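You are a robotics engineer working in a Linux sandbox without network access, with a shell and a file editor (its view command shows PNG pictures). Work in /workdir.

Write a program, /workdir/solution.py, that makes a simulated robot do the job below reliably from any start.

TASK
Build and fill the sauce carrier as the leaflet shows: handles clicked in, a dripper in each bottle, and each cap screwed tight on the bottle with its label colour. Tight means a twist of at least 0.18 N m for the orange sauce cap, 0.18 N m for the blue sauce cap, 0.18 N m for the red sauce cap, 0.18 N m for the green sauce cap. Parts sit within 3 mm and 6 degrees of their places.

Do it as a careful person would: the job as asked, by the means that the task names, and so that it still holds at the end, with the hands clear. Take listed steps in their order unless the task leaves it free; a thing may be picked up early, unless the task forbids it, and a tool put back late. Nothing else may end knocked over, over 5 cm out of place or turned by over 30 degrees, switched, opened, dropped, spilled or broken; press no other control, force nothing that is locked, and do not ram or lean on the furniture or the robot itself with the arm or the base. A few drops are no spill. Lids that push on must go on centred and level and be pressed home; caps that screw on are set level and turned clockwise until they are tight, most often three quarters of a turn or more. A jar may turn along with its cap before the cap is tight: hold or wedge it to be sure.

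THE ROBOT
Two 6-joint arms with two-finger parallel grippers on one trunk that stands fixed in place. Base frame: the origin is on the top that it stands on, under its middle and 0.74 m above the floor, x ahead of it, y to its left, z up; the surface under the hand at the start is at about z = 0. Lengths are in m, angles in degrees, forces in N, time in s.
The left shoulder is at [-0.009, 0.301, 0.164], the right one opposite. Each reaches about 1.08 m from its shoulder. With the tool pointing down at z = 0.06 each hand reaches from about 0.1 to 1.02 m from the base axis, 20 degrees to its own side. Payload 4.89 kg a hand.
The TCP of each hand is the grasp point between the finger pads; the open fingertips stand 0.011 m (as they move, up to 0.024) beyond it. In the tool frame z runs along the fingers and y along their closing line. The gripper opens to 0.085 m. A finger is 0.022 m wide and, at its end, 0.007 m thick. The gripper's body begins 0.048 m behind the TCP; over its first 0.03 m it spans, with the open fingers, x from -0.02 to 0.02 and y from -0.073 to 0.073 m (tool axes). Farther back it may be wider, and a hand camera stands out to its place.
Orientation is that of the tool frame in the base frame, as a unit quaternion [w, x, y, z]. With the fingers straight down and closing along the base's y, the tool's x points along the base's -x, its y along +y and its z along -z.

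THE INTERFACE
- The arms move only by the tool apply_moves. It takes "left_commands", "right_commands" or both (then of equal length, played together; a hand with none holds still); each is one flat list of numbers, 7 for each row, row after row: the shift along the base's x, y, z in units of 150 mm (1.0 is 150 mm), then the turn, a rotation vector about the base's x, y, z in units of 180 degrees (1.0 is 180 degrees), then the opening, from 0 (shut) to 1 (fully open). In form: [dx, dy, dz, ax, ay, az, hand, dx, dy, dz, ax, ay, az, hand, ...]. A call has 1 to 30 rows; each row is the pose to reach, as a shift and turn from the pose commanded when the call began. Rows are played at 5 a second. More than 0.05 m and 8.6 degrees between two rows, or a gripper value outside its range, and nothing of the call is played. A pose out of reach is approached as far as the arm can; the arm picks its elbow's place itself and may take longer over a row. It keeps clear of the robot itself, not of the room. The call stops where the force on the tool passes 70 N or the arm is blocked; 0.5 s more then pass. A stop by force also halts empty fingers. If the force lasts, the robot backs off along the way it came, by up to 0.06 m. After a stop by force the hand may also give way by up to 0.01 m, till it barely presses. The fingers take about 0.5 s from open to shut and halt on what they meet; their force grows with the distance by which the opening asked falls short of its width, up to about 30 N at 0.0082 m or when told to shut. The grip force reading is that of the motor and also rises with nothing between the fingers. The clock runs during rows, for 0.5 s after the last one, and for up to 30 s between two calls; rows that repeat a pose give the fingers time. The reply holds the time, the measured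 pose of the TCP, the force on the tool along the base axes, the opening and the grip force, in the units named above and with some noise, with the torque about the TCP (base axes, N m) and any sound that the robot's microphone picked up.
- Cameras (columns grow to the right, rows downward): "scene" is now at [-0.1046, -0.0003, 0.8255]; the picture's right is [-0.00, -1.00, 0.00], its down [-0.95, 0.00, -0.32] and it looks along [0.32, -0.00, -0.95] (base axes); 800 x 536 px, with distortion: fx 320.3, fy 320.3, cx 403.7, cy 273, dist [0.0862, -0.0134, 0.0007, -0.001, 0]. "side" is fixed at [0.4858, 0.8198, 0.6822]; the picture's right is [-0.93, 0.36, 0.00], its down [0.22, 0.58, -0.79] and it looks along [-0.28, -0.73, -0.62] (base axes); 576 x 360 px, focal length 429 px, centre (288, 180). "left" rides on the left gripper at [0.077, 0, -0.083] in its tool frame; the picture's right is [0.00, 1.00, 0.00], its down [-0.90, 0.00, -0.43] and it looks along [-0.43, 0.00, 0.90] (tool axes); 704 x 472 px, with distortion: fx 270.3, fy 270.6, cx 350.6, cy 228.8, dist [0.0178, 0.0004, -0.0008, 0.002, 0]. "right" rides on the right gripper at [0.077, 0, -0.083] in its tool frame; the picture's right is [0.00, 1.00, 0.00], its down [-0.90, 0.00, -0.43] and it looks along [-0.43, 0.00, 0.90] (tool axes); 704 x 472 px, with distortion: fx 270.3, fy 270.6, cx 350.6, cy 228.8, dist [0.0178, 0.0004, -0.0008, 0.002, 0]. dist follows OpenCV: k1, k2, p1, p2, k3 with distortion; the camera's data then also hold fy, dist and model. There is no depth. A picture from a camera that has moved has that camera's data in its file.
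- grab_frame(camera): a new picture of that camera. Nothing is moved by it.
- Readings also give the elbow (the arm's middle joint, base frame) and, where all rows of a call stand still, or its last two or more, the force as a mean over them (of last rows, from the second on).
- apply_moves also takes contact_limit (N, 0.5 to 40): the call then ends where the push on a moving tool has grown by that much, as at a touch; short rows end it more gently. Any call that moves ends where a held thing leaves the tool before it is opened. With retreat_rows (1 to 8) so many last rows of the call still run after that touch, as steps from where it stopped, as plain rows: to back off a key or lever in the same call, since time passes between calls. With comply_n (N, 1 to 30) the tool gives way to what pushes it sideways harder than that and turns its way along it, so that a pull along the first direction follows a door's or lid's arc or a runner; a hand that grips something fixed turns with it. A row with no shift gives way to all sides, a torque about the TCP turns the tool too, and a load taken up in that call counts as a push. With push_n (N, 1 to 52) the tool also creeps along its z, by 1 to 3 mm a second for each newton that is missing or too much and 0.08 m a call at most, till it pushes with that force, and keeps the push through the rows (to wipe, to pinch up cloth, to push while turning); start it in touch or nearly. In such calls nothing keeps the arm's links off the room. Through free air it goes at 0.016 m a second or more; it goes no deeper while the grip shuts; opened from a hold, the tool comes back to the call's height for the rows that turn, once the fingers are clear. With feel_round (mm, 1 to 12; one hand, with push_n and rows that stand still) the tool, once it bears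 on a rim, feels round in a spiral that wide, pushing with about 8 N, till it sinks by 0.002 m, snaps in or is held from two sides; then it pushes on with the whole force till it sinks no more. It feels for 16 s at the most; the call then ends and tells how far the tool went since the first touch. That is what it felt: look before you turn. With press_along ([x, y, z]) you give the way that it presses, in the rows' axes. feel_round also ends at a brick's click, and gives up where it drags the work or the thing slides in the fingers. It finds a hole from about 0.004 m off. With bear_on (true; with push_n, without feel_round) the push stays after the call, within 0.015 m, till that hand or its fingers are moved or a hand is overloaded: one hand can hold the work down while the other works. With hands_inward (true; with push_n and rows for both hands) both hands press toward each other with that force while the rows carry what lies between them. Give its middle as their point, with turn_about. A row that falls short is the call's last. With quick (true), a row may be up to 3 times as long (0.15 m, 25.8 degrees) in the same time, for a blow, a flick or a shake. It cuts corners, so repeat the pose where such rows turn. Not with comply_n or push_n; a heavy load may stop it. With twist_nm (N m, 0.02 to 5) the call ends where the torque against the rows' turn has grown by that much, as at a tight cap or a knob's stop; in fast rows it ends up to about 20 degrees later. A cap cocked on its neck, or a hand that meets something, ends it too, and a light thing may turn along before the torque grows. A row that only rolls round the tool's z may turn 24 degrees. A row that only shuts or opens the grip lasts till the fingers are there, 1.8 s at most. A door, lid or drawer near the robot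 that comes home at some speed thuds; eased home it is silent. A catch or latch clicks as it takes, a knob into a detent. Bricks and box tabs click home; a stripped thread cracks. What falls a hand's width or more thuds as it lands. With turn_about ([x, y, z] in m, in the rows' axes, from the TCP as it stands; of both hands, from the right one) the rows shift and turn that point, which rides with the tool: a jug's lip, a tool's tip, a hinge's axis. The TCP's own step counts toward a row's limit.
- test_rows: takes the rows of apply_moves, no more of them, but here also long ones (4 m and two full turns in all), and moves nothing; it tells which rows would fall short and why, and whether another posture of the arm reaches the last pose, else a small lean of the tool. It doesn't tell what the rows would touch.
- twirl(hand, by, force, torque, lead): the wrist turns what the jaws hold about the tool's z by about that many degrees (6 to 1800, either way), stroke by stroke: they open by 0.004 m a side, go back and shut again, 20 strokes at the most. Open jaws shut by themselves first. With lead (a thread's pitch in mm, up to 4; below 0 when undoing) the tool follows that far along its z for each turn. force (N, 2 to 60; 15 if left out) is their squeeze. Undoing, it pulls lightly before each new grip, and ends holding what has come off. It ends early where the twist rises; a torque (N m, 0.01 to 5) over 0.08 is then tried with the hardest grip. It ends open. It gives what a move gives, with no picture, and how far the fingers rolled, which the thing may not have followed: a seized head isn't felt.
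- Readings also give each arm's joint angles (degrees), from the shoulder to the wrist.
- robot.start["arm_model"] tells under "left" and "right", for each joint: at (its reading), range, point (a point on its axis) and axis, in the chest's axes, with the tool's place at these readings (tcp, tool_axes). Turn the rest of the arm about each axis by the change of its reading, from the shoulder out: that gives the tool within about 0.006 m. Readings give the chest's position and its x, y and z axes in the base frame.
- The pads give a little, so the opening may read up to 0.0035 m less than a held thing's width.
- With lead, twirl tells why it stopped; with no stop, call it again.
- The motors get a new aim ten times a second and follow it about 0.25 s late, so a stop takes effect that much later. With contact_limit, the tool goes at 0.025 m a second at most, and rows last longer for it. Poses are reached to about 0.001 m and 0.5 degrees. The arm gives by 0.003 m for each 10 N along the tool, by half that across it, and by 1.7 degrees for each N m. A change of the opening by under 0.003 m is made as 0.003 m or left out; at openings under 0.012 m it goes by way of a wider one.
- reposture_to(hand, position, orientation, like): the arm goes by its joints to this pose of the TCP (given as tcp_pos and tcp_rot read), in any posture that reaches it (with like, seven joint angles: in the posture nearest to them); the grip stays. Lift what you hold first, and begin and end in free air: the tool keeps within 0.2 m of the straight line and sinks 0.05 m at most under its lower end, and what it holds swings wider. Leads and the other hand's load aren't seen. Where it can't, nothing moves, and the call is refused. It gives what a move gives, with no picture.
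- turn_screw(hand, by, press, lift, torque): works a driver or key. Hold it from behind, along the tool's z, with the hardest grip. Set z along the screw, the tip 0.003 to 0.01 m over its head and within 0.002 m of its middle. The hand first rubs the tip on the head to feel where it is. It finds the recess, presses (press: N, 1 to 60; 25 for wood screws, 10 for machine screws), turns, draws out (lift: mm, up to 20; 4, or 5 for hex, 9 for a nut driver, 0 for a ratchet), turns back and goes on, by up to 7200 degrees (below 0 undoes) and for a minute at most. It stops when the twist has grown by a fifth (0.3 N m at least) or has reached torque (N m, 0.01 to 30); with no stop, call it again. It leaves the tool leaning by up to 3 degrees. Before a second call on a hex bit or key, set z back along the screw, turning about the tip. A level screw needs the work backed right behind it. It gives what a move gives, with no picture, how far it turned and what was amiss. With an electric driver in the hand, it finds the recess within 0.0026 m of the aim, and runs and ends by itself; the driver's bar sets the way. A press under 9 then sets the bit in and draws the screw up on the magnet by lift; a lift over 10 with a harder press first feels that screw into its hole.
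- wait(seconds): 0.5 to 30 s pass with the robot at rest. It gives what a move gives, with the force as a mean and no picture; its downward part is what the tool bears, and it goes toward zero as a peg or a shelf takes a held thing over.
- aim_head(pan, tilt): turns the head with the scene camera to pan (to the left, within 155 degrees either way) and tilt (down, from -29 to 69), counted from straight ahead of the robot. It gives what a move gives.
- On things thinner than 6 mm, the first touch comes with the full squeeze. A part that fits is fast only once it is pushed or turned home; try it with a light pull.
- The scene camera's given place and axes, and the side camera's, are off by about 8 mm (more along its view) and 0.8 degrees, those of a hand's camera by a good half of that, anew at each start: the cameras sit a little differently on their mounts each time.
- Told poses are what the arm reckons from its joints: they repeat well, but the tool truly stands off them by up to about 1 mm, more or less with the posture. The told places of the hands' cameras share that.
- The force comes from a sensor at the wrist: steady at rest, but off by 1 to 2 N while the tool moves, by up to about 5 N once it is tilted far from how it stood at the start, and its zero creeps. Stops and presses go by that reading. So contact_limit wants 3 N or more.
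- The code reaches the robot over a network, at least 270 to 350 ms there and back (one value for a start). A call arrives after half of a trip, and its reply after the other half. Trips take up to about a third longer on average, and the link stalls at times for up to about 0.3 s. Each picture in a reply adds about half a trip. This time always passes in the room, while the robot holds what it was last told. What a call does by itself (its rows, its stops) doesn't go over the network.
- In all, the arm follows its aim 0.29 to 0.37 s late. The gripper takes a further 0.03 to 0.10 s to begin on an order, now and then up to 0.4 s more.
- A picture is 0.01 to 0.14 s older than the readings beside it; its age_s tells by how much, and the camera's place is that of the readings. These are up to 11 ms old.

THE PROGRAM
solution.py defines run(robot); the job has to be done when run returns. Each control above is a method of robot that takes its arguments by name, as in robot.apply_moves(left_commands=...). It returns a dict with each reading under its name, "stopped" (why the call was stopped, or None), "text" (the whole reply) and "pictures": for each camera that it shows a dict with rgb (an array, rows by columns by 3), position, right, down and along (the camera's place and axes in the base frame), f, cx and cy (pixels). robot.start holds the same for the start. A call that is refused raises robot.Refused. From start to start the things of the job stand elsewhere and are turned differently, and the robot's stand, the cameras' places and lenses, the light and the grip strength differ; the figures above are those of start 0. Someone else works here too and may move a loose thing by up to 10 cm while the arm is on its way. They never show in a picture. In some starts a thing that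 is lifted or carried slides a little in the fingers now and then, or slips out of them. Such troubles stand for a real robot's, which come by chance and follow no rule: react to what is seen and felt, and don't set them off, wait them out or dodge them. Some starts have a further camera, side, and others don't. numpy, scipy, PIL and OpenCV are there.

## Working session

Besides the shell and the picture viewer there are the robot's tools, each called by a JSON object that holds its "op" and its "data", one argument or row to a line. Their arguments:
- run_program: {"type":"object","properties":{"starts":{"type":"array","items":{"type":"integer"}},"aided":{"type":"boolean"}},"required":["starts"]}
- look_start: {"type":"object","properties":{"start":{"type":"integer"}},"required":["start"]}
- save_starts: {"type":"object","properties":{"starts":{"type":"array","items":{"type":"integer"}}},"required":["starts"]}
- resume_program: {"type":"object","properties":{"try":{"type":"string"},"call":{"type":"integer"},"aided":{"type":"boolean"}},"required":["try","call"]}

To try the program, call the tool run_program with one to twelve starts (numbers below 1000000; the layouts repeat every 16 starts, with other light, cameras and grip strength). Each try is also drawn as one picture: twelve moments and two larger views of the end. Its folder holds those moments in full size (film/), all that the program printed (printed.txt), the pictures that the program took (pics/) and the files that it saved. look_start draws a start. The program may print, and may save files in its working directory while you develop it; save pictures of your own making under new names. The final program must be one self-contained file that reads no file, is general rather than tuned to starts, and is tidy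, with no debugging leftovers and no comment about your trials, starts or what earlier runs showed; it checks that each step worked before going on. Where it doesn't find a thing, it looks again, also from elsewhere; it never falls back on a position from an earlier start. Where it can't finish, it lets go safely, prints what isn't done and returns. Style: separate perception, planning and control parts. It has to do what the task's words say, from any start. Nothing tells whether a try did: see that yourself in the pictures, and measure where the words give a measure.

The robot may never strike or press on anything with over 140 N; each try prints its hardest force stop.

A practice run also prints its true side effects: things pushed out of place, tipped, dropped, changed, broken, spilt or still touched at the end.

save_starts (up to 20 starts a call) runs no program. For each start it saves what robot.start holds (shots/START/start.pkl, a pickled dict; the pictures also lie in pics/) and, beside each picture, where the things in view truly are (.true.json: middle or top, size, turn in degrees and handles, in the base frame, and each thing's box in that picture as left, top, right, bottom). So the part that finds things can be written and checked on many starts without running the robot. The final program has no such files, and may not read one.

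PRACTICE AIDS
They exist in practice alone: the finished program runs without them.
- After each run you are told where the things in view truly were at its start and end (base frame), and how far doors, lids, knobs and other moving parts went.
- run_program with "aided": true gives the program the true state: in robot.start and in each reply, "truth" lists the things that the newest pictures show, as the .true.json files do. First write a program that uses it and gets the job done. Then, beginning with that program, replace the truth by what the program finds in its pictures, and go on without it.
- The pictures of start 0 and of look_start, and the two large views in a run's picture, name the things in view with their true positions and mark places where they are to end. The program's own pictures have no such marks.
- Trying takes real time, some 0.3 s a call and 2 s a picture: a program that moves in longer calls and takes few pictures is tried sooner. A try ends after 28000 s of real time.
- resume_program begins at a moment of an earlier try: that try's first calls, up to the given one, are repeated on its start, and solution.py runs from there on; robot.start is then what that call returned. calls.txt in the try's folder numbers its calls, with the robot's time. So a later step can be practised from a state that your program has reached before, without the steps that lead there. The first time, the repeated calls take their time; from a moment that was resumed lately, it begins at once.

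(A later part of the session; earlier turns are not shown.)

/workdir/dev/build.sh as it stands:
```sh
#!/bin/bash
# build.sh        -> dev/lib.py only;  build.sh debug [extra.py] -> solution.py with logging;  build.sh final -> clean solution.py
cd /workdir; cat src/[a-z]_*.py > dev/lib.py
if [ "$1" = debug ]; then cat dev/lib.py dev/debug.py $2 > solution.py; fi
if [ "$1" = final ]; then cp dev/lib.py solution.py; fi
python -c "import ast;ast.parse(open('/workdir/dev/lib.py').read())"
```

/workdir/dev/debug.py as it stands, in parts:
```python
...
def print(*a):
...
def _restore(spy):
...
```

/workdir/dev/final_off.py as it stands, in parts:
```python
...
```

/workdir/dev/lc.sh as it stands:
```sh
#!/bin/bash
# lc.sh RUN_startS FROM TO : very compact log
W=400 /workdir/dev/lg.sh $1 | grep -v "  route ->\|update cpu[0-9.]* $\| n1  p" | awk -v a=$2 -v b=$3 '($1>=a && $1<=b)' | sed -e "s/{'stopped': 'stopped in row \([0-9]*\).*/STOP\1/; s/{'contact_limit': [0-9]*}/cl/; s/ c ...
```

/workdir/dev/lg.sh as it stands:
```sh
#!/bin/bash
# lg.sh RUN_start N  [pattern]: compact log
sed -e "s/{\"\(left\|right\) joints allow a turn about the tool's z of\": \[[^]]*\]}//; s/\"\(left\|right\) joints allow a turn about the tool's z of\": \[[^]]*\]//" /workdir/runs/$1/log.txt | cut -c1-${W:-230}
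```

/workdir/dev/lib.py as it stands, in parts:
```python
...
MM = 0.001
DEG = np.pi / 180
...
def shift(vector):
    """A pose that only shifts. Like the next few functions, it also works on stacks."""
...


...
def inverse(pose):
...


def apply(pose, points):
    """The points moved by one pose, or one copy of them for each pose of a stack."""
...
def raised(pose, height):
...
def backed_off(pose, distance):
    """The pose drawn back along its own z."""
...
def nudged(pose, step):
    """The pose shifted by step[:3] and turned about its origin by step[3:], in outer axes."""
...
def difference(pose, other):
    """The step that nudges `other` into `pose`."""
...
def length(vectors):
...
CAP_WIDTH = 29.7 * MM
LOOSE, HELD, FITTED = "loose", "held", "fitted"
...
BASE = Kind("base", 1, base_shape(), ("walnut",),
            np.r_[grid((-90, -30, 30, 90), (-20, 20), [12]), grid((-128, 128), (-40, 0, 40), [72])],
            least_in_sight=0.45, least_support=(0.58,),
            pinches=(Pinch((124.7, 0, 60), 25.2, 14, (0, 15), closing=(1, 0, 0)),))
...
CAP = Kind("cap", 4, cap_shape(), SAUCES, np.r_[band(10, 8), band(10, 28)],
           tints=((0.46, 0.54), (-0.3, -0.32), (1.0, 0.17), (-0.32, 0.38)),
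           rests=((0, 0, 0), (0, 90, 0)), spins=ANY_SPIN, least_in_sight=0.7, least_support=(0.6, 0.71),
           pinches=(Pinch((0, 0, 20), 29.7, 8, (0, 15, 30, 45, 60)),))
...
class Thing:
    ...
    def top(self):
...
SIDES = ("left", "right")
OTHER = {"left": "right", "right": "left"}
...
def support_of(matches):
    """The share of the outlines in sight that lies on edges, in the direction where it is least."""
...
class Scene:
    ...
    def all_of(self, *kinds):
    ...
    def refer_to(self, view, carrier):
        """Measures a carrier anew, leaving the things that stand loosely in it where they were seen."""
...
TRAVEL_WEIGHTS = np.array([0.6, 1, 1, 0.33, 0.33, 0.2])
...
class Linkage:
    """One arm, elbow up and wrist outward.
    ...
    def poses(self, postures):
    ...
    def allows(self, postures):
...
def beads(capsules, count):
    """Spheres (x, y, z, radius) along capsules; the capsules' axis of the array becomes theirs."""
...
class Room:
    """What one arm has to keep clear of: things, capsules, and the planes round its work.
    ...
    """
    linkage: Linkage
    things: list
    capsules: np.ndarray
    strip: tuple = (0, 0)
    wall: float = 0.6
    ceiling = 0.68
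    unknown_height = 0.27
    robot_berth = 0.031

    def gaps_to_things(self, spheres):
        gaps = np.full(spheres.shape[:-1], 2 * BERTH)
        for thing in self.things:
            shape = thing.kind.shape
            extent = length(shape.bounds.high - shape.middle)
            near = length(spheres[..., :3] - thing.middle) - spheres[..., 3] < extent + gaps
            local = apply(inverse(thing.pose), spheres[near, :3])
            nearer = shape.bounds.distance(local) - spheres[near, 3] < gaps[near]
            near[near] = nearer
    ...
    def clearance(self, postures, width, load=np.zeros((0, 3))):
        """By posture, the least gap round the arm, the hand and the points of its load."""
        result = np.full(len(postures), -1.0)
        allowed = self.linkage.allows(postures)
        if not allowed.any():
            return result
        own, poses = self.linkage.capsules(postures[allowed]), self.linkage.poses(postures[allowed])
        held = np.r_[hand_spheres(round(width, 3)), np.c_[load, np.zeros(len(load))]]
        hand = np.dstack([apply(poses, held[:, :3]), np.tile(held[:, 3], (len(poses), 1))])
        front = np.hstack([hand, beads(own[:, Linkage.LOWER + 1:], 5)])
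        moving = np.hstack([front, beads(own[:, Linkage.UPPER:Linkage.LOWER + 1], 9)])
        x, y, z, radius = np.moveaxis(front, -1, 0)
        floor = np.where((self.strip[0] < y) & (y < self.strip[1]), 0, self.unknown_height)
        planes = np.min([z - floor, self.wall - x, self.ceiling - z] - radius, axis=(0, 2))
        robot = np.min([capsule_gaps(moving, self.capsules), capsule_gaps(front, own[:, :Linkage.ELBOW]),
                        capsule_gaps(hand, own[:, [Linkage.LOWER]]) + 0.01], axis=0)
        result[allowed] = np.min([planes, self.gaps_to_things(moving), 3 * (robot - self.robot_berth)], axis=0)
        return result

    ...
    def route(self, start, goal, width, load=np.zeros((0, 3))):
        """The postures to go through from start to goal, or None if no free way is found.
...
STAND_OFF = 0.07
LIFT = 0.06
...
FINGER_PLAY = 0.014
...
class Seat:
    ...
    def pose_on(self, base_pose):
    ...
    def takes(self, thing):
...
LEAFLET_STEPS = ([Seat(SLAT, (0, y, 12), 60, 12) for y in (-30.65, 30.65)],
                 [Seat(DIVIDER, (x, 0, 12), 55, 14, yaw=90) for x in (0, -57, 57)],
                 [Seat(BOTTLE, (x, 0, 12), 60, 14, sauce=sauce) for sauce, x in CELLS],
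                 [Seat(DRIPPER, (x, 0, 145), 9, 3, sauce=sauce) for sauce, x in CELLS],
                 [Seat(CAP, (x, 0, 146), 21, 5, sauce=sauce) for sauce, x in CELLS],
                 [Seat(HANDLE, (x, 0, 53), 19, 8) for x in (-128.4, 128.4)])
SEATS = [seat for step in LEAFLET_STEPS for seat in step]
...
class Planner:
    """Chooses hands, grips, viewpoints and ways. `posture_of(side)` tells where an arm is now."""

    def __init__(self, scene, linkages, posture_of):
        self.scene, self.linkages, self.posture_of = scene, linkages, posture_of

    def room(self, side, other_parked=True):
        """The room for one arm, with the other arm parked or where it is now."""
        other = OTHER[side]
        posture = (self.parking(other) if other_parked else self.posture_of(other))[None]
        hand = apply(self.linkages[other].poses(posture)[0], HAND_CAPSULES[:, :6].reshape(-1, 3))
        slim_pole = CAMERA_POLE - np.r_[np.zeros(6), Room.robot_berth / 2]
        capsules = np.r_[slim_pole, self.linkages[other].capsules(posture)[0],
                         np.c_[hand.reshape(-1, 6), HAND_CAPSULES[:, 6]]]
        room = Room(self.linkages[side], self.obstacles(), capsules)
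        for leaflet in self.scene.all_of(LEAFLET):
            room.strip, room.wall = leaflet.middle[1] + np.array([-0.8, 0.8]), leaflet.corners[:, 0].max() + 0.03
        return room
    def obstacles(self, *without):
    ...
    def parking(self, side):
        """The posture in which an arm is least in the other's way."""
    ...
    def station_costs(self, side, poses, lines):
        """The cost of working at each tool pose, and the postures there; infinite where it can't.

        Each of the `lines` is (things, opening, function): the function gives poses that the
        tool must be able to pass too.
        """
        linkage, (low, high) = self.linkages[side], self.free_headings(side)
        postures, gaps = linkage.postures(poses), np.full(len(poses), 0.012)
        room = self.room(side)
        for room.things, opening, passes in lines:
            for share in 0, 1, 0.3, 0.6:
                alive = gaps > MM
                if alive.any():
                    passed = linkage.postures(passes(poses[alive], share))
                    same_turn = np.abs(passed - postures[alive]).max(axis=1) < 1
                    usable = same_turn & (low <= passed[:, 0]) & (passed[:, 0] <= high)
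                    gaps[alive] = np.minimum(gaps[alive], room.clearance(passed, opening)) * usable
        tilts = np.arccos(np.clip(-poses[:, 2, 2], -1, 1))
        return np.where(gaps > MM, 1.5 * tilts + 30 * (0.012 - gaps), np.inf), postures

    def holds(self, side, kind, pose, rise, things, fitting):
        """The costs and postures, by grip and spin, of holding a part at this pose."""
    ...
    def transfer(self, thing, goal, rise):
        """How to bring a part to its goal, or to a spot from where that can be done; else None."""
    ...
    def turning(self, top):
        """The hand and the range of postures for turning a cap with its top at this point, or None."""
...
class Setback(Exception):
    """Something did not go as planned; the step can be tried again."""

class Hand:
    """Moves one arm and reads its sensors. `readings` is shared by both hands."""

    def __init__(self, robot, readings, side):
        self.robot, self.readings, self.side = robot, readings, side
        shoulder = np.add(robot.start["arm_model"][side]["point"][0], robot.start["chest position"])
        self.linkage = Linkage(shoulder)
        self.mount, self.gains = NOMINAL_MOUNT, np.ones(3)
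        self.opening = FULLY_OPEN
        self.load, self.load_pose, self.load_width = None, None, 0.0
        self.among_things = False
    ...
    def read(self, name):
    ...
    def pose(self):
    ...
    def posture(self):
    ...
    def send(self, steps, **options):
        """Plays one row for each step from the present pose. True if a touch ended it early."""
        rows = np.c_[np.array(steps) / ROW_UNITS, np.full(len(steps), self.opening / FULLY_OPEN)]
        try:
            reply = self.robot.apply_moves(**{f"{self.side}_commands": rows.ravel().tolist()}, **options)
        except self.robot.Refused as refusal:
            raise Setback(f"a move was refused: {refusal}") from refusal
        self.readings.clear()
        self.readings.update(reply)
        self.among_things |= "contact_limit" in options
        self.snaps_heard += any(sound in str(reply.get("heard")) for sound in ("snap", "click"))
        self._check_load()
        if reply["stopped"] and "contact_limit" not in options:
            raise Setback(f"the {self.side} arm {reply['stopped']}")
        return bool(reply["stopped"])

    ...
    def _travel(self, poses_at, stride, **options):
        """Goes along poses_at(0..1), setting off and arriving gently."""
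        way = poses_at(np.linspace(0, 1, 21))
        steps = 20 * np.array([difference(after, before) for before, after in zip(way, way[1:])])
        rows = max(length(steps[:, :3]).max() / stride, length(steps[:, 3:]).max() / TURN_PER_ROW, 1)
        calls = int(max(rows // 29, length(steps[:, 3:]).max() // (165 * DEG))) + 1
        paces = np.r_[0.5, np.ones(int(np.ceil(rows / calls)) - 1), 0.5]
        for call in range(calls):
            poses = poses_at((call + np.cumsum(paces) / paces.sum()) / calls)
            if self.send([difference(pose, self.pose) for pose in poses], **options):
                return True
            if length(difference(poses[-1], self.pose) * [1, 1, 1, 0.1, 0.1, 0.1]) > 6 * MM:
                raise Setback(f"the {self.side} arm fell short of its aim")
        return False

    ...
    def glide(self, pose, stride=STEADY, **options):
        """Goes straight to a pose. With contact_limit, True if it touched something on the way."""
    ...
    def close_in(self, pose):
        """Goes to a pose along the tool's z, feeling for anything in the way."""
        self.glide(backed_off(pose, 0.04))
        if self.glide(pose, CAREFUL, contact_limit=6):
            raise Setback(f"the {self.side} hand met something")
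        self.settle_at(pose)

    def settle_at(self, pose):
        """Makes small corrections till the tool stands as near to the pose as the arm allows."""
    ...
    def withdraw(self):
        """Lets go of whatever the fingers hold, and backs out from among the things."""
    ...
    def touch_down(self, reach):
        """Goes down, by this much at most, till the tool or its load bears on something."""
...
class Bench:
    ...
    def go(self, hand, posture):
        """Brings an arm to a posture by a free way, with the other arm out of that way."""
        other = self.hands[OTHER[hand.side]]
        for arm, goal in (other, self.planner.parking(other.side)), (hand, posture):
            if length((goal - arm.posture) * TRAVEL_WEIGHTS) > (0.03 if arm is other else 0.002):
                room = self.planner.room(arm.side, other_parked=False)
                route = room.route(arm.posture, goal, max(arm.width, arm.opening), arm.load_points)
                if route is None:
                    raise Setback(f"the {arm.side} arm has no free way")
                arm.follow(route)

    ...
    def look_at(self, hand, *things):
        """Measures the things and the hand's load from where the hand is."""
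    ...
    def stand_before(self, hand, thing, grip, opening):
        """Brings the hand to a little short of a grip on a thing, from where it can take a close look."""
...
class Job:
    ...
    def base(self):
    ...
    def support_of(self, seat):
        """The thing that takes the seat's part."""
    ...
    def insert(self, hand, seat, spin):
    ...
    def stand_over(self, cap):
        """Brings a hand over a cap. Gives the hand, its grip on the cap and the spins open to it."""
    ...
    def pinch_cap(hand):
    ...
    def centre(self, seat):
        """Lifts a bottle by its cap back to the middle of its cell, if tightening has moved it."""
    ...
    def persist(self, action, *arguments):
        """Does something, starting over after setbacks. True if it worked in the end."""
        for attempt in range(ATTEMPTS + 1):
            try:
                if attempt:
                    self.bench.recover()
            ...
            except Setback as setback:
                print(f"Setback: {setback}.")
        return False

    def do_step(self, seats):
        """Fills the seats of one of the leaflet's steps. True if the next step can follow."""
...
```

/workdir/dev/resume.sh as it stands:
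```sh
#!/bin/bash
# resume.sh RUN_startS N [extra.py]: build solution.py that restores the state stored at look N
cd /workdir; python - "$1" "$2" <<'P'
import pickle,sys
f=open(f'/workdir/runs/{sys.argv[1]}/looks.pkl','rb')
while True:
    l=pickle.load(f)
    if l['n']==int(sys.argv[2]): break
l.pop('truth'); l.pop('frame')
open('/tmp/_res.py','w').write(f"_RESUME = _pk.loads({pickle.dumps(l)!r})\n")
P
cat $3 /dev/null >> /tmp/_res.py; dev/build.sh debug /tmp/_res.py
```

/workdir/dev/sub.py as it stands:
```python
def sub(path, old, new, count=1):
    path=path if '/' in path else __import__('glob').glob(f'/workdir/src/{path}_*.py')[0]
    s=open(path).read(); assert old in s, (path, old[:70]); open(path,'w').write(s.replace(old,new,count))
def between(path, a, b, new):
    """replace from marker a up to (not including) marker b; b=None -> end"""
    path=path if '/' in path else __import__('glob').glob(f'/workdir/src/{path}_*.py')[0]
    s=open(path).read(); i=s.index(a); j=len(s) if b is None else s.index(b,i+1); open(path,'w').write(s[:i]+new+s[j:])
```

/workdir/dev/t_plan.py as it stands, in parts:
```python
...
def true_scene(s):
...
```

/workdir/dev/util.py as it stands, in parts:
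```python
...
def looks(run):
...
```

```bash
cd /workdir
python - <<'E'
import sys; sys.path.insert(0,'dev')
from sub import *
sub('f','''    robot_berth = 0.031
''','''    robot_berth = 0.031
    housing_bulge = 0.026
''')
sub('f','''        moving = np.hstack([front, beads(own[:, Linkage.UPPER:Linkage.LOWER + 1], 9)])
''','''        moving = np.hstack([front, beads(own[:, Linkage.UPPER:Linkage.LOWER + 1], 9)])
        bulky = beads(own[:, Linkage.UPPER:-1], 9) + [0, 0, 0, self.housing_bulge]
''')
sub('f','''        result[allowed] = np.min([planes, self.gaps_to_things(moving), 3 * (robot - self.robot_berth)], axis=0)
''','''        things = self.gaps_to_things(np.hstack([front, bulky]))
        result[allowed] = np.min([planes, things, 3 * (robot - self.robot_berth)], axis=0)
''')
sub('g','''    """Chooses hands, grips, viewpoints and ways. `posture_of(side)` tells where an arm is now."""

    def __init__(self, scene, linkages, posture_of):
        self.scene, self.linkages, self.posture_of = scene, linkages, posture_of
''','''    """Chooses hands, grips, viewpoints and ways.

    `posture_of(side)` tells where an arm is now. It shuns the postures in which an arm was `hindered`.
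    """

    def __init__(self, scene, linkages, posture_of):
        self.scene, self.linkages, self.posture_of = scene, linkages, posture_of
        self.hindered = {side: [] for side in SIDES}
''')
sub('g','''        return np.where(gaps > MM, 1.5 * tilts + 30 * (0.012 - gaps), np.inf), postures
''','''        risks = sum(np.exp(-(length((postures - other) * TRAVEL_WEIGHTS) / 0.2) ** 2) for other in self.hindered[side])
        return np.where(gaps > MM, 1.5 * tilts + 30 * (0.012 - gaps) + risks, np.inf), postures
''')
sub('h','''

class Hand:''','''

class Hindrance(Setback):
    """An arm did not get to a posture."""

    def __init__(self, side, posture, reason):
        super().__init__(f"the {side} arm {reason}")
        self.side, self.posture = side, posture


class Hand:''')
sub('h','''raise Setback(f"the {self.side} arm {reply['stopped']}")''','''raise Hindrance(self.side, self.posture, reply["stopped"])''')
sub('h','''raise Setback(f"the {self.side} arm fell short of its aim")''','''raise Hindrance(self.side, self.posture, "fell short of its aim")''')
sub('h','''raise Setback(f"the {self.side} hand met something")''','''raise Hindrance(self.side, self.posture, "met something")''')
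sub('i','''raise Setback(f"the {arm.side} arm has no free way")''','''raise Hindrance(arm.side, goal, "has no free way")''')
sub('i','''                print(f"Setback: {setback}.")
''','''                print(f"Setback: {setback}.")
                if isinstance(setback, Hindrance):
                    self.planner.hindered[setback.side].append(setback.posture)
''')
E
dev/build.sh; cat > /tmp/x.py <<'E'
def _resume(spy):
    job = _restore(spy); b = job.bench
    for seat in LEAFLET_STEPS[4]:
        cap = job.parts_in[seat]
        side, postures = job.planner.turning(cap.top); hand = job.hands[side]; out = []
        for k in 0, 9, 18, 27:
            if k >= len(postures): continue
            b.stand_before(hand, cap, inverse(cap.pose) @ hand.linkage.poses(postures)[k], CAP_WIDTH + FINGER_PLAY)
            job.scene.refer_to(b.look_at(hand, cap), job.base)
            e = apply(inverse(seat.pose_on(job.base.pose)), cap.top)[:2] / MM
            out.append(f'({e[0]:+.1f},{e[1]:+.1f})')
        print(seat, *out)
E
python - <<'E'
import sys; sys.path.insert(0,'/workdir/dev')
from util import *
for r in '022_start36','022_start41':
    print([(l['n'],len(l['finished'])) for l in looks(r) if len(l['finished'])>=16][:8])
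E
cd dev; (timeout 550 python t_plan.py 0 2 6 8 9 15 > /tmp/tp.txt 2>&1 &)
```

```text
[(632, 16), (642, 16), (645, 16), (652, 16), (686, 16), (704, 16), (714, 16), (717, 17)]
[(604, 16), (614, 16), (617, 16), (628, 16), (660, 16), (673, 16), (675, 17), (683, 17)]
```

```bash
cd /workdir && cat /tmp/tp.txt; grep -c Hindrance src/h_hand.py src/i_job.py; dev/resume.sh 022_start36 714 /tmp/x.py; wc -l solution.py
```

```text
start 0 can finish False 1.0 ('left', array([  0.,   0.,   0.,   0.,   0., -14.])) 19.5
   sl:L(12) sl:L(12) di:L(12) di:L(12) di:L(12) obo:R(22) bbo:R(12) rbo:R60>RELAY[ 0.1  -0.12](32) rbo:R(22) gbo:R(12) odr:R(12) bdr:R(22) rdr:R(22) gdr:R(12) oca:R(12) bca:L(X2) rca:L(22) gca:L(12) ha:R(22) ha:R(12) 60
start 2 can finish True 3.2 
   sl:L(22) sl:L(12) di:L(12) di:L(12) di:L(12) obo:L(12) bbo:L(12) rbo:L90>RELAY[0.08 0.08](22) rbo:L45>RELAY[0.25 0.13](21) rbo:L(22) gbo:L(12) odr:L(22) bdr:L(22) rdr:R>RELAY[0.3  0.38](21) rdr:L(22) gdr:L35>RELAY[0.3  0.38](21) gdr:L(12) oca:L(12) bca:L(12) rca:L(12) gca:L15(22) ha:L(21) ha:L(13) 78
start 6 can finish False 0.3 ('left', array([ 21.21,  21.21,   0.  ,   0.  ,   0.  , -42.  ])) 73.4
   sl:L(12) sl:L(12) di:L(12) di:L(12) di:L(12) obo:L(12) bbo:L(12) rbo:L(14) gbo:L(12) odr:L(22) bdr:L(12) rdr:L(12) gdr:L35>RELAY[0.3  0.33](11) gdr:L(12) oca:L(12) bca:L15(12) rca:L(12) gca:L(12) ha:L(12) ha:L(22) 109
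start 8 can finish True 3.8 
   sl:L(12) sl:L(12) di:L(12) di:L(12) di:L(12) obo:L(12) bbo:L(11) rbo:L(12) gbo:L(12) odr:L(12) bdr:L(12) rdr:L(12) gdr:L(22) oca:L(12) bca:L30(22) rca:L(12) gca:L(12) ha:L(21) ha:L15(14) 37
start 9 can finish False 0.4 ('left', array([ 28.98,   7.76,   0.  ,   0.  ,   0.  , -14.  ])) 26.7
   sl:L(12) sl:L(12) di:L(12) di:L(12) di:L(12) bbo:L(11) rbo:L(12) gbo:L(12) obo:L(12) bdr:L(12) rdr:L(12) gdr:L(12) odr:R>RELAY[0.3  0.33](21) odr:L(22) bca:L(12) rca:L(12) gca:L(12) oca:L(12) ha:L(12) ha:L(23) 59
start 15 can finish False 0.6 ('left', array([ 11.91, -44.43,   0.  ,   0.  ,   0.  ,  14.  ])) 50.6
   sl:L(12) sl:L(11) di:L(12) di:L(12) di:L(12) obo:L(12) bbo:L(12) rbo:L(11) gbo:L(12) odr:L(12) bdr:L(12) rdr:L(12) gdr:L(12) oca:L(12) bca:L(12) rca:L(12) gca:L(12) ha:L(12) ha:L15(23) 81
src/h_hand.py:4
src/i_job.py:2
2476 solution.py
```

{"op": "resume_program", "data": {
  "try": "022_start36",
  "call": 714,
  "aided": true
}}

```text
start 36: the program ran to its end; ended at 1673 s after 36 calls; force stops 0; side effects: none; picture: runs/024_start36/film.png
truly, at the start (base frame, m): sauce carrier base middle [0.237, 0.013, 0.036], turned 163.0 degrees; notched side slat middle [0.406, 0.3, 0.032], turned -90.0 degrees; notched side slat middle [0.348, 0.3, 0.032], turned -90.0 degrees; divider middle [0.286, 0.388, 0.032], turned -90.0 degrees; divider middle [0.286, 0.3, 0.032], turned -90.0 degrees; divider middle [0.286, 0.212, 0.032], turned -90.0 degrees; comeback sauce bottle middle [0.25, -0.36, 0.075], turned -90.0 degrees; white dripper middle [0.39, -0.179, 0.014], turned 52.0 degrees; ranch sauce bottle middle [0.39, -0.36, 0.075], turned -90.0 degrees; white dripper middle [0.301, -0.176, 0.015], turned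 -125.0 degrees; hot pepper sauce bottle middle [0.369, -0.212, 0.026], turned 108.0 degrees; white dripper middle [0.25, -0.21, 0.015], turned -90.0 degrees; green tomato sauce bottle middle [0.32, -0.36, 0.075], turned -90.0 degrees; white dripper middle [0.18, -0.21, 0.015], turned -90.0 degrees; wire carrier handle middle [0.206, 0.36, 0.041], turned 0.0 degrees; wire carrier handle middle [0.206, 0.24, 0.041], turned 0.0 degrees
truly, at the end (base frame, m): sauce carrier base middle [0.25, 0.01, 0.036], turned 150.0 degrees; notched side slat middle [0.235, -0.016, 0.04], turned -30.0 degrees; notched side slat middle [0.266, 0.037, 0.04], turned -30.0 degrees; divider middle [0.299, -0.018, 0.04], turned -120.0 degrees; divider middle [0.251, 0.01, 0.04], turned -120.0 degrees; divider middle [0.201, 0.039, 0.04], turned 60.0 degrees; comeback sauce bottle middle [0.324, -0.031, 0.083], turned -164.0 degrees; white dripper middle [0.176, 0.052, 0.156], turned -172.0 degrees; ranch sauce bottle middle [0.273, -0.004, 0.083], turned -171.0 degrees; white dripper middle [0.324, -0.031, 0.156], turned 114.0 degrees; hot pepper sauce bottle middle [0.223, 0.026, 0.083], turned 54.0 degrees; white dripper middle [0.223, 0.026, 0.156], turned 152.0 degrees; green tomato sauce bottle middle [0.176, 0.052, 0.083], turned -140.0 degrees; white dripper middle [0.273, -0.004, 0.156], turned 141.0 degrees; wire carrier handle middle [0.206, 0.36, 0.041], turned 0.0 degrees; wire carrier handle middle [0.206, 0.24, 0.041], turned 0.0 degrees
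723 orange cap (-0.6,-1.1) (+0.3,-0.7) (+0.5,-1.1) (+0.5,-1.6)
732 blue cap (+0.0,+1.0) (+1.0,+1.7) (+1.6,+1.2) (+0.5,+0.4)
741 red cap (+1.2,-0.3) (+2.8,+0.3) (+3.2,-0.0) (+1.9,-0.5)
750 green cap (-0.3,+0.9) (+0.1,+1.4) (+0.8,+1.2) (-1.1,+0.3)
calls 750 sim 1672 cpu 26
```

```bash
cd /workdir && python - <<'E'
import sys; sys.path.insert(0,'dev')
from sub import *
between('i','    def stand_over(self, cap):','    @staticmethod\n    def pinch_cap','''    def stand_over(self, cap, turned=0):
        """Brings a hand over a cap, turned by about this angle from where its stroke begins.

        Gives the hand, its grip on the cap and the spins open to it.
        """
        plan = self.planner.turning(cap.top)
        if plan is None:
            raise Setback("no hand can turn the cap")
        hand, spins = self.hands[plan[0]], plan[1][:, 5]
        grip = inverse(cap.pose) @ hand.linkage.poses(plan[1])[np.argmin(np.abs(spins[0] - turned - spins))]
        self.bench.stand_before(hand, cap, grip, CAP_WIDTH + FINGER_PLAY)
        self.scene.refer_to(self.bench.look_at(hand, cap), self.base)
        return hand, cap.pose @ grip, spins

''')
between('i','    def centre(self, seat):','    def stand_to_press','''    def centre(self, seat):
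        """Lifts a bottle by its cap back to the middle of its cell, if tightening has moved it.

        It is measured from two sides, so that the camera's errors cancel.
        """
        cap, bottle = self.parts_in[seat], self.support_of(seat)
        for tolerance in np.array([1.4, 1.5, 1.7, 1.9]) * MM:
            error = np.zeros(3)
            for turned in np.pi, 0:
                hand, grip, _ = self.stand_over(cap, turned)
                error[:2] += (seat.pose_on(self.base.pose)[:2, 3] - cap.top[:2]) / 2
            bottle.pose[:2, 3] = cap.top[:2]
            if length(error) < tolerance:
                return
            hand.close_in(grip)
            self.pinch_cap(hand)
            lifted = raised(hand.pose, 5 * MM)
            hand.glide(lifted)
            hand.settle_at(shift(error) @ lifted, beyond=grip[2, 3] - bottle.pose[2, 3])
            hand.touch_down(0.011)
            hand.withdraw()
        raise Setback("the bottle does not stay in the middle of its cell")

''')
between('h','    def settle_at(self, pose):','    def set_opening','''    def settle_at(self, pose, beyond=0.0):
        """Makes small corrections till the TCP, or a point beyond it, is as near to its aim as the arm allows."""
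        for tolerance in np.array([0.3, 0.35, 0.4, 0.5, 0.65]) * MM:
            error = difference(pose, self.pose)
            if beyond:
                error = np.r_[apply(pose - self.pose, beyond * Z), 0, 0, 0]
            if length(error * [1, 1, 0.2, 0, 0, 0.06]) < tolerance:
                return
            self.send([error])

''')
E
dev/build.sh; cd dev; cat > /tmp/t.py <<'E'
from t_plan import *
S=true_scene(0); L={'left':Linkage([.06,.42,.164]),'right':Linkage([.06,-.42,.164])}
Q={k:np.array([0,.36,.42,0,0,0.]) for k in L}; P=Planner(S,L,Q.get); base=S.all_of(BASE)[0]
base.pose=nudged(base.pose,np.r_[0,0,0,0,0,-14*DEG])
for seat in SEATS[:13]+SEATS[13:14]:
    t=[t for t in S.things if seat.takes(t)][0]; t.pose=seat.pose_on(base.pose); t.state=FITTED
seat=SEATS[14]; t=[t for t in S.things if seat.takes(t)][0]
for bul in 0,.026:
    Room.housing_bulge=bul
    tr=P.transfer(t,seat.pose_on(base.pose),.043); side=tr.side
    Q[OTHER[side]]=P.parking(OTHER[side]); Q[side]=P.parking(side); q=L[side].postures(backed_off(t.pose@tr.grip,STAND_OFF)[None])[0]
    R=P.room(side); print(side,tr.cost,q,R.clearance(q[None],.044)*1000,R.route(Q[side],q,.044))
    up=np.array([np.r_[q[:2],h,q[3:]] for h in np.arange(q[2],.43,.03)]); print(R.clearance(up,.044)*1000)
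    print({s:P.holds(s,CAP,t.pose,LIFT,P.obstacles(t),False)[0].min() for s in SIDES})
E
python /tmp/t.py 2>&1 || PYTHONPATH=. python /tmp/t.py
```

```text
Traceback (most recent call last):
  File "/tmp/t.py", line 1, in <module>
    from t_plan import *
ModuleNotFoundError: No module named 't_plan'Traceback (most recent call last):
  File "/tmp/t.py", line 1, in <module>
    from t_plan import *
  File "/workdir/dev/t_plan.py", line 1, in <module>
    from util import *
  File "/workdir/dev/util.py", line 3, in <module>
    from lib import *
  File "/workdir/dev/lib.py", line 12, in <module>
    import cv2
ModuleNotFoundError: No module named 'cv2'
```

```bash
cd /workdir/dev && cp /tmp/t.py tmp.py && python tmp.py
```

```text
left 0.571358736696816 [-1.21  0.74  0.19 -0.   -0.   -0.36] [33.75] [[-0.11  0.41  0.42  0.    0.   -0.63]
 [-1.21  0.74  0.19 -0.   -0.   -0.36]]
[  33.75   33.75   40.    -12.04  -86.45 -149.5  -189.62 -201.98 -196.9 ]
{'left': np.float64(0.179486866323299), 'right': np.float64(0.5720750785793465)}
left 0.7482311181620704 [-1.21  0.74  0.19 -0.   -0.   -0.36] [33.75] None
[  33.75   33.75   40.    -12.04  -86.45 -149.5  -189.62 -201.98 -196.9 ]
{'left': np.float64(0.179486866323299), 'right': np.float64(0.5720750785793465)}
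```

```bash
cd /workdir && python - <<'E'
import sys; sys.path.insert(0,'dev')
from sub import *
sub('g','np.exp(-(length((postures - other) * TRAVEL_WEIGHTS) / 0.2) ** 2) for','np.exp(-length((postures - other) * TRAVEL_WEIGHTS) / 0.5) for')
E
export C=200; dev/lc.sh 022_start38 307 326; echo; dev/lc.sh 022_start44 289 304;  echo; dev/lc.sh 022_start47 25 36; echo; dev/lc.sh 022_start40 524 536
```

```text
307 mv l n8 p[330.2 279.7 159.4] w26.8 F[-0.3 0.4 -0.2] T[-0.03 -0.04 0.01] 
308 update +< dripper [300.9 340.4 4. ] y0.0 up1.00 loose>s0.50 true-est[-0.9 -0.4 0. ] yaw-90.0 tilt0
308 pick_up < dripper [300.9 340.4 4. ] y0.0 up1.00 loose> T(left w12.5 lean0 c0.66)
308 stand_before left < dripper [300.9 340.4 4. ] y0.0 up1.00 loose> [-0. -0. 36.2] 0.0265
308 route [-0.02 0.27 0.24 -0. 0. 0.55] [ 0.24 0.22 0.19 -0. 0. 0.55] 0.0268 []
309 mv l n4 p[300.8 340.7 110.8] w26.8 F[-0.2 -0.2 0.5] T[ 0.07 -0.02 0. ] 
310 closeup True < dripper [300.4 340.2 4. ] y0.0 up1.00 loose> moved[0. 0. 0.] sup0.66 true-est[-0.4 -0.2 0. ] yaw-90.0 tilt0
311 mv l n3 p[300.9 340.1 81.9] w26.8 F[-0.2 -0.1 0. ] T[ 0.03 -0.03 0.03] 
312 mv l n9 cl p[300.1 339.9 42.3] w26.8 F[-0.6 0.2 0.9] T[ 0. -0.09 0. ] 
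316 mv l n2 p[300.2 340. 42.1] w16.0 F[-0.9 0. 0.2] T[ 0.05 -0.13 0.01] 
317 mv l n5 cl p[300. 340.3 36.1] w16.0 F[-0.5 -0.3 0.5] T[ 0.06 -0.1 0.03] 
318 mv l n2 p[300.3 340.4 35. ] w16.0 F[-0.3 -0.1 0.5] T[ 0.04 -0.03 0.03] 
319 mv l n2 p[300.3 340.4 35. ] w12.8 F[-0.2 0.1 0.5] T[ 0. -0.03 0.02] 
320 mv l n2 p[300.3 340.3 35. ] w0.0 F[-0.2 0.2 0.3] T[-0.01 -0.02 0.01] 
321 mv l n2 p[300.3 340.3 34.9] w26.8 F[-0.2 0.2 0.7] T[ 0. -0.02 0.02] 
321 PRINT Setback: the fingers did not close on the dripper.
321 recover 
322 mv l n5 p[300.4 340.8 104.8] w26.8 F[-0.7 0.5 -0.4] T[-0.01 -0.09 -0.02] 
323 update +< dripper [359.2 296.8 4. ] y0.0 up1.00 loose>s0.58 true-est[-0.2 -0.8 0. ] yaw-92.0 tilt0
323 find base dripper
323 pick_up < dripper [359.2 296.8 4. ] y0.0 up1.00 loose> T(left w12.5 lean0 c0.67)
323 stand_before left < dripper [359.2 296.8 4. ] y0.0 up1.00 loose> [-0. -0. 36.2] 0.0265
323 route [0.24 0.22 0.18 0.01 0. 0.55] [ 0.04 0.29 0.19 -0. 0. 1.53] 0.0268 []
324 mv l n7 p[360.1 296.2 110. ] w26.8 F[-0.9 0.2 0. ] T[-0.03 -0.13 0.02] 
325 update +< dripper [370.6 340.6 4. ] y0.0 up1.00 loose>s0.46 true-est[-0.6 -0.6 0. ] yaw-90.0 tilt0 ~< dripper [440.9 340.6 4. ] y0.0 up1.00 loose> true-est[-0.9 -0.6 0. ] yaw-90.0 tilt0
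325 closeup True < dripper [359. 296.8 4. ] y0.0 up1.00 loose> moved[-0.21 -0.03 0. ] sup0.53 true-est[ 0. -0.8 0. ] yaw-92.0 tilt0
326 mv l n3 p[358.2 297.4 82.5] w26.8 F[-0.5 0.1 0.3] T[ 0. -0.07 -0.01] 

289 mv l n6 p[370.2 140.1 110.1] w27.2 F[ 0.1 0.3 -0.5] T[-0.02 0.05 -0.03] 
290 closeup True < dripper [369.7 139.6 4. ] y0.0 up1.00 loose> moved[-0. -0. 0.] sup0.69 true-est[0.3 0.4 0. ] yaw-90.0 tilt0
291 mv l n3 p[369.5 139.6 82.4] w27.2 F[ 0.2 0.1 -0.5] T[ 0. 0.06 -0.02] 
292 mv l n10 cl p[369.9 139.3 42.4] w27.2 F[ 0.2 0.3 -0.3] T[-0.05 0.07 -0.01] 
297 mv l n2 p[368.7 139.5 42.3] w16.0 F[ 0.6 0. -0.8] T[ 0.01 0.09 -0.03] 
298 mv l n5 cl p[369.3 140.4 36. ] w16.0 F[ 0.1 0.2 -0.3] T[-0.06 0.03 -0.01] 
299 mv l n2 p[369.3 140.1 35.1] w16.0 F[ 0.4 0. -0.6] T[ 0. 0.09 -0.02] 
300 mv l n2 p[369.3 140.1 35. ] w12.0 F[ 0.4 0.2 -0.4] T[-0.03 0.07 -0.03] 
301 mv l n2 p[369.2 140.1 35. ] w0.0 F[ 0.4 0.1 -0.4] T[-0.01 0.08 -0.02] 
302 mv l n2 p[369.2 140.1 34.9] w26.7 F[ 0.2 0. -0.5] T[ 0. 0.05 -0.03] 
302 PRINT Setback: the fingers did not close on the dripper.
302 recover 
303 mv l n5 p[369.7 139.1 104.7] w26.7 F[ 0.3 -0.4 -1. ] T[ 0.07 0.08 -0.02] 
304 update +< dripper [310.1 125.2 4. ] y0.0 up1.00 loose>s0.46 true-est[-0.1 -0.2 0. ] yaw-80.0 tilt0
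304 find base dripper
304 pick_up < dripper [310.1 125.2 4. ] y0.0 up1.00 loose> T(left w12.5 lean0 c0.63)
304 stand_before left < dripper [310.1 125.2 4. ] y0.0 up1.00 loose> [-0. -0. 36.2] 0.0265
304 route [-0.41 0.4 0.18 0.01 0. 1.2 ] [-0.51 0.36 0.19 -0. 0. 1.3 ] 0.0267 []

25 update +< white tray [333. -34.1 0. ] y0.3 up1.00 loose>s0.81 +< leaflet [499.5 262.9 0. ] y0.0 up1.00 loose>s0.00
25 find base slat
25 base_shift < base [304.5 250.7 0. ] y-24.0 up1.00 loose>
25 base_shift -> T(left w25.2 lean0 c0.54)
25 stand_before left < base [304.5 250.7 0. ] y-24.0 up1.00 loose> [124.7 0. 70. ] 0.0392
25 route [-0.87 0.64 0.42 0. 0. 1.93] [-0.23 0.4 0.22 0. -0. -1.76] 0.0850 []
26 mv l n13 p[434.7 33.9 240.1] w39.7 F[ 0.2 -0.2 -0.1] T[0.02 0.01 0.01] 
27 mv l n13 p[418. 199.7 140.2] w39.7 F[ 0. -0.3 0.3] T[ 0.05 -0.01 0. ] 
28 closeup True < base [305.7 250.5 0. ] y-24.0 up1.00 loose> moved[-0.03 0.01 0. ] sup0.57 true-est[ 0.3 1.5 -0. ] yaw-24.0 tilt0
29 mv l n3 p[419.5 199.8 109.4] w39.7 F[0. 0.2 0.1] T[-0.03 0. 0.01] 
30 mv l n9 cl p[420. 199.7 70.7] w39.7 F[0. 0. 0.3] T[0. 0.01 0.01] 
32 mv l n2 p[419. 199.1 69.9] w0.0 F[-0.3 0.1 0.4] T[ 0. -0.05 0.02] 
33 mv l n2 p[419. 199.1 69.8] w38.7 F[-0.4 0.1 0. ] T[ 0. -0.06 0.02] 
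33 PRINT Setback: the fingers did not close on the base.
33 recover 
34 mv l n5 p[419.5 199.5 139.8] w38.7 F[ 0.3 -0.3 -0.3] T[0.03 0.04 0. ] 
35 find base slat
35 go_to_see [0.29 0.24 0.02] 0.2400 []
35 route [-0.23 0.4 0.22 -0. 0. -1.76] [-0.19 0.26 0.34 0. -0. -1.91] 0.0392 []
36 mv l n6 p[289.4 240.4 259.3] w38.7 F[ 0.5 0. -0.2] T[0. 0.08 0.01] 

524 closeup True <red cap [440.4 -35. 4. ] y0.0 up1.00 loose> moved[ 0.01 -0.02 0. ] sup0.79
525 mv l n3 p[440.3 -34.7 80.2] w43.2 F[ 0.6 -1.1 0. ] T[0.14 0.09 0.01] 
526 mv l n10 cl p[440.6 -34.8 39.9] w43.2 F[1.4 0. 0.4] T[-0.01 0.21 0. ] 
532 mv l n2 p[440.7 -35.4 40.2] w0.0 F[ 1.9 -0.6 0.3] T[0.07 0.29 0. ] 
533 mv l n2 p[440.7 -35.5 40.2] w44.0 F[ 1.7 -0.5 0.7] T[ 0.06 0.26 -0.01] 
533 PRINT Setback: the fingers did not close on the cap.
533 recover 
534 mv l n5 p[440.6 -35.3 109.9] w44.0 F[ 1.4 -0.5 0.1] T[ 0.06 0.19 -0.01] 
535 update ~<red cap [378.8 -53. 4. ] y0.0 up1.00 loose>
535 find base cap
535 pick_up <red cap [378.8 -53. 4. ] y0.0 up1.00 loose> T(left w29.7 lean0 c0.49)
535 stand_before left <red cap [378.8 -53. 4. ] y0.0 up1.00 loose> [ 0. -0. 35.7] 0.0437
535 route [-0.65 0.58 0.19 0. -0. 2.75] [-0.74 0.55 0.19 0. 0. 2.83] 0.0440 []
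536 mv l n3 p[378.7 -52.7 110.1] w44.0 F[ 0.2 -0.1 0. ] T[-0.01 0.04 0. ] 
```

```bash
cd /workdir; for d in runs/01[5679]_start* runs/02[02]_start*; do [ -f $d/log.txt ] || continue; python - $d <<'E'
import sys,re
d=sys.argv[1]; L=open(d+'/log.txt').read().split('\n'); k=0; out=[]
for i,l in enumerate(L):
    if ' pick_up ' in l: k+=1
    if 'slipped out' in l:
        mv=[x for x in L[:i] if '  mv ' in x][-2:]
        f=lambda x: re.search(r'n\d+',x).group()+re.search(r'p\[.*?\]',x).group().replace('  ',' ')+(re.search(r'row \d+',x).group() if 'row' in x else '')
        out.append(f"pick{k} call{l.split()[0]} {l.split()[5]} {f(mv[0])}->{f(mv[1])}")
if out: print(d[5:],out)
else: print(d[5:].replace('_start',':')+f'/{k}',end=' ')
E
done
```

```text
015:14/4 015:3/0 016:1/10 016:10/18 016:11/0 016:12/2 016_start13 ['pick9 call287 slat n2p[456.8 449.9 60.9]->n5p[456.6 449.9 120.9]row 5']
016:14/36 016:15/6 016:2/0 016:3/32 016_start5 ['pick1 call52 slat n2p[396.8 450.4 59.7]->n5p[396.8 450.5 120.2]row 5']
016:7/10 016:8/32 017_start0 ['pick8 call209 bottle n5p[ -46.7 -182.3  89.2]->n12p[ -43. -173.  260.6]row 12']
017:11/20 017:15/18 017_start2 ['pick2 call58 slat n2p[346.8 899.8 59.6]->n5p[346.6 899.7 117.5]row 5']
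017:4/13 017:5/3 017:6/0 017:9/14 019:16/21 019:18/1 019:21/7 019_start22 ['pick8 call213 bottle n2p[440.8 189. 150.4]->n5p[440.6 189.3 210.5]row 5']
019_start23 ['pick3 call105 divider n2p[334.6 362.9 66.1]->n5p[334.7 362.9 125.1]row 5']
019:24/19 019:25/20 019:26/21 019:28/19 019:29/20 019:31/19 019:36/13 020_start0 ['pick3 call182 divider n2p[286.2 212.  65.7]->n5p[286. 211.9 121.1]row 5']
020_start17 ['pick3 call117 divider n2p[335. 361.6 65.4]->n5p[335.2 361.6 125.2]row 5']
020_start18 ['pick9 call364 bottle n13p[224.6 80.8 252.5]->n5p[223.7 80.6 88.4]row 5']
020_start21 ['pick4 call93 divider n2p[335.3 450.  65.5]->n5p[334.9 449.9 123.6]row 5']
020_start22 ['pick5 call129 divider n2p[335.3 932.4 66.1]->n5p[335.5 932.3 125.4]row 5']
020_start29 ['pick8 call248 bottle n2p[120.6 -88.2 145.8]->n5p[120.8 -88.1 203.3]row 5']
020:30/19 020:34/0 020:36/17 020:67/19 022:18/23 022:20/22 022_start32 ['pick7 call213 bottle n2p[ 389.9 -358.8 150.2]->n5p[ 389.4 -358.9 210.2]row 5']
022_start34 ['pick2 call69 slat n2p[405.1 899.8 60.7]->n5p[405.3 899.8 120.7]row 5']
022:36/22 022_start38 ['pick3 call90 divider n2p[333.4 756.6 65.7]->n5p[333.1 756.5 125.4]row 5']
022_start40 ['pick5 call122 divider n2p[334.1 637.8 65.3]->n5p[333.9 637.4 125.3]row 5']
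022:41/20 022:44/20 022:47/19 
```

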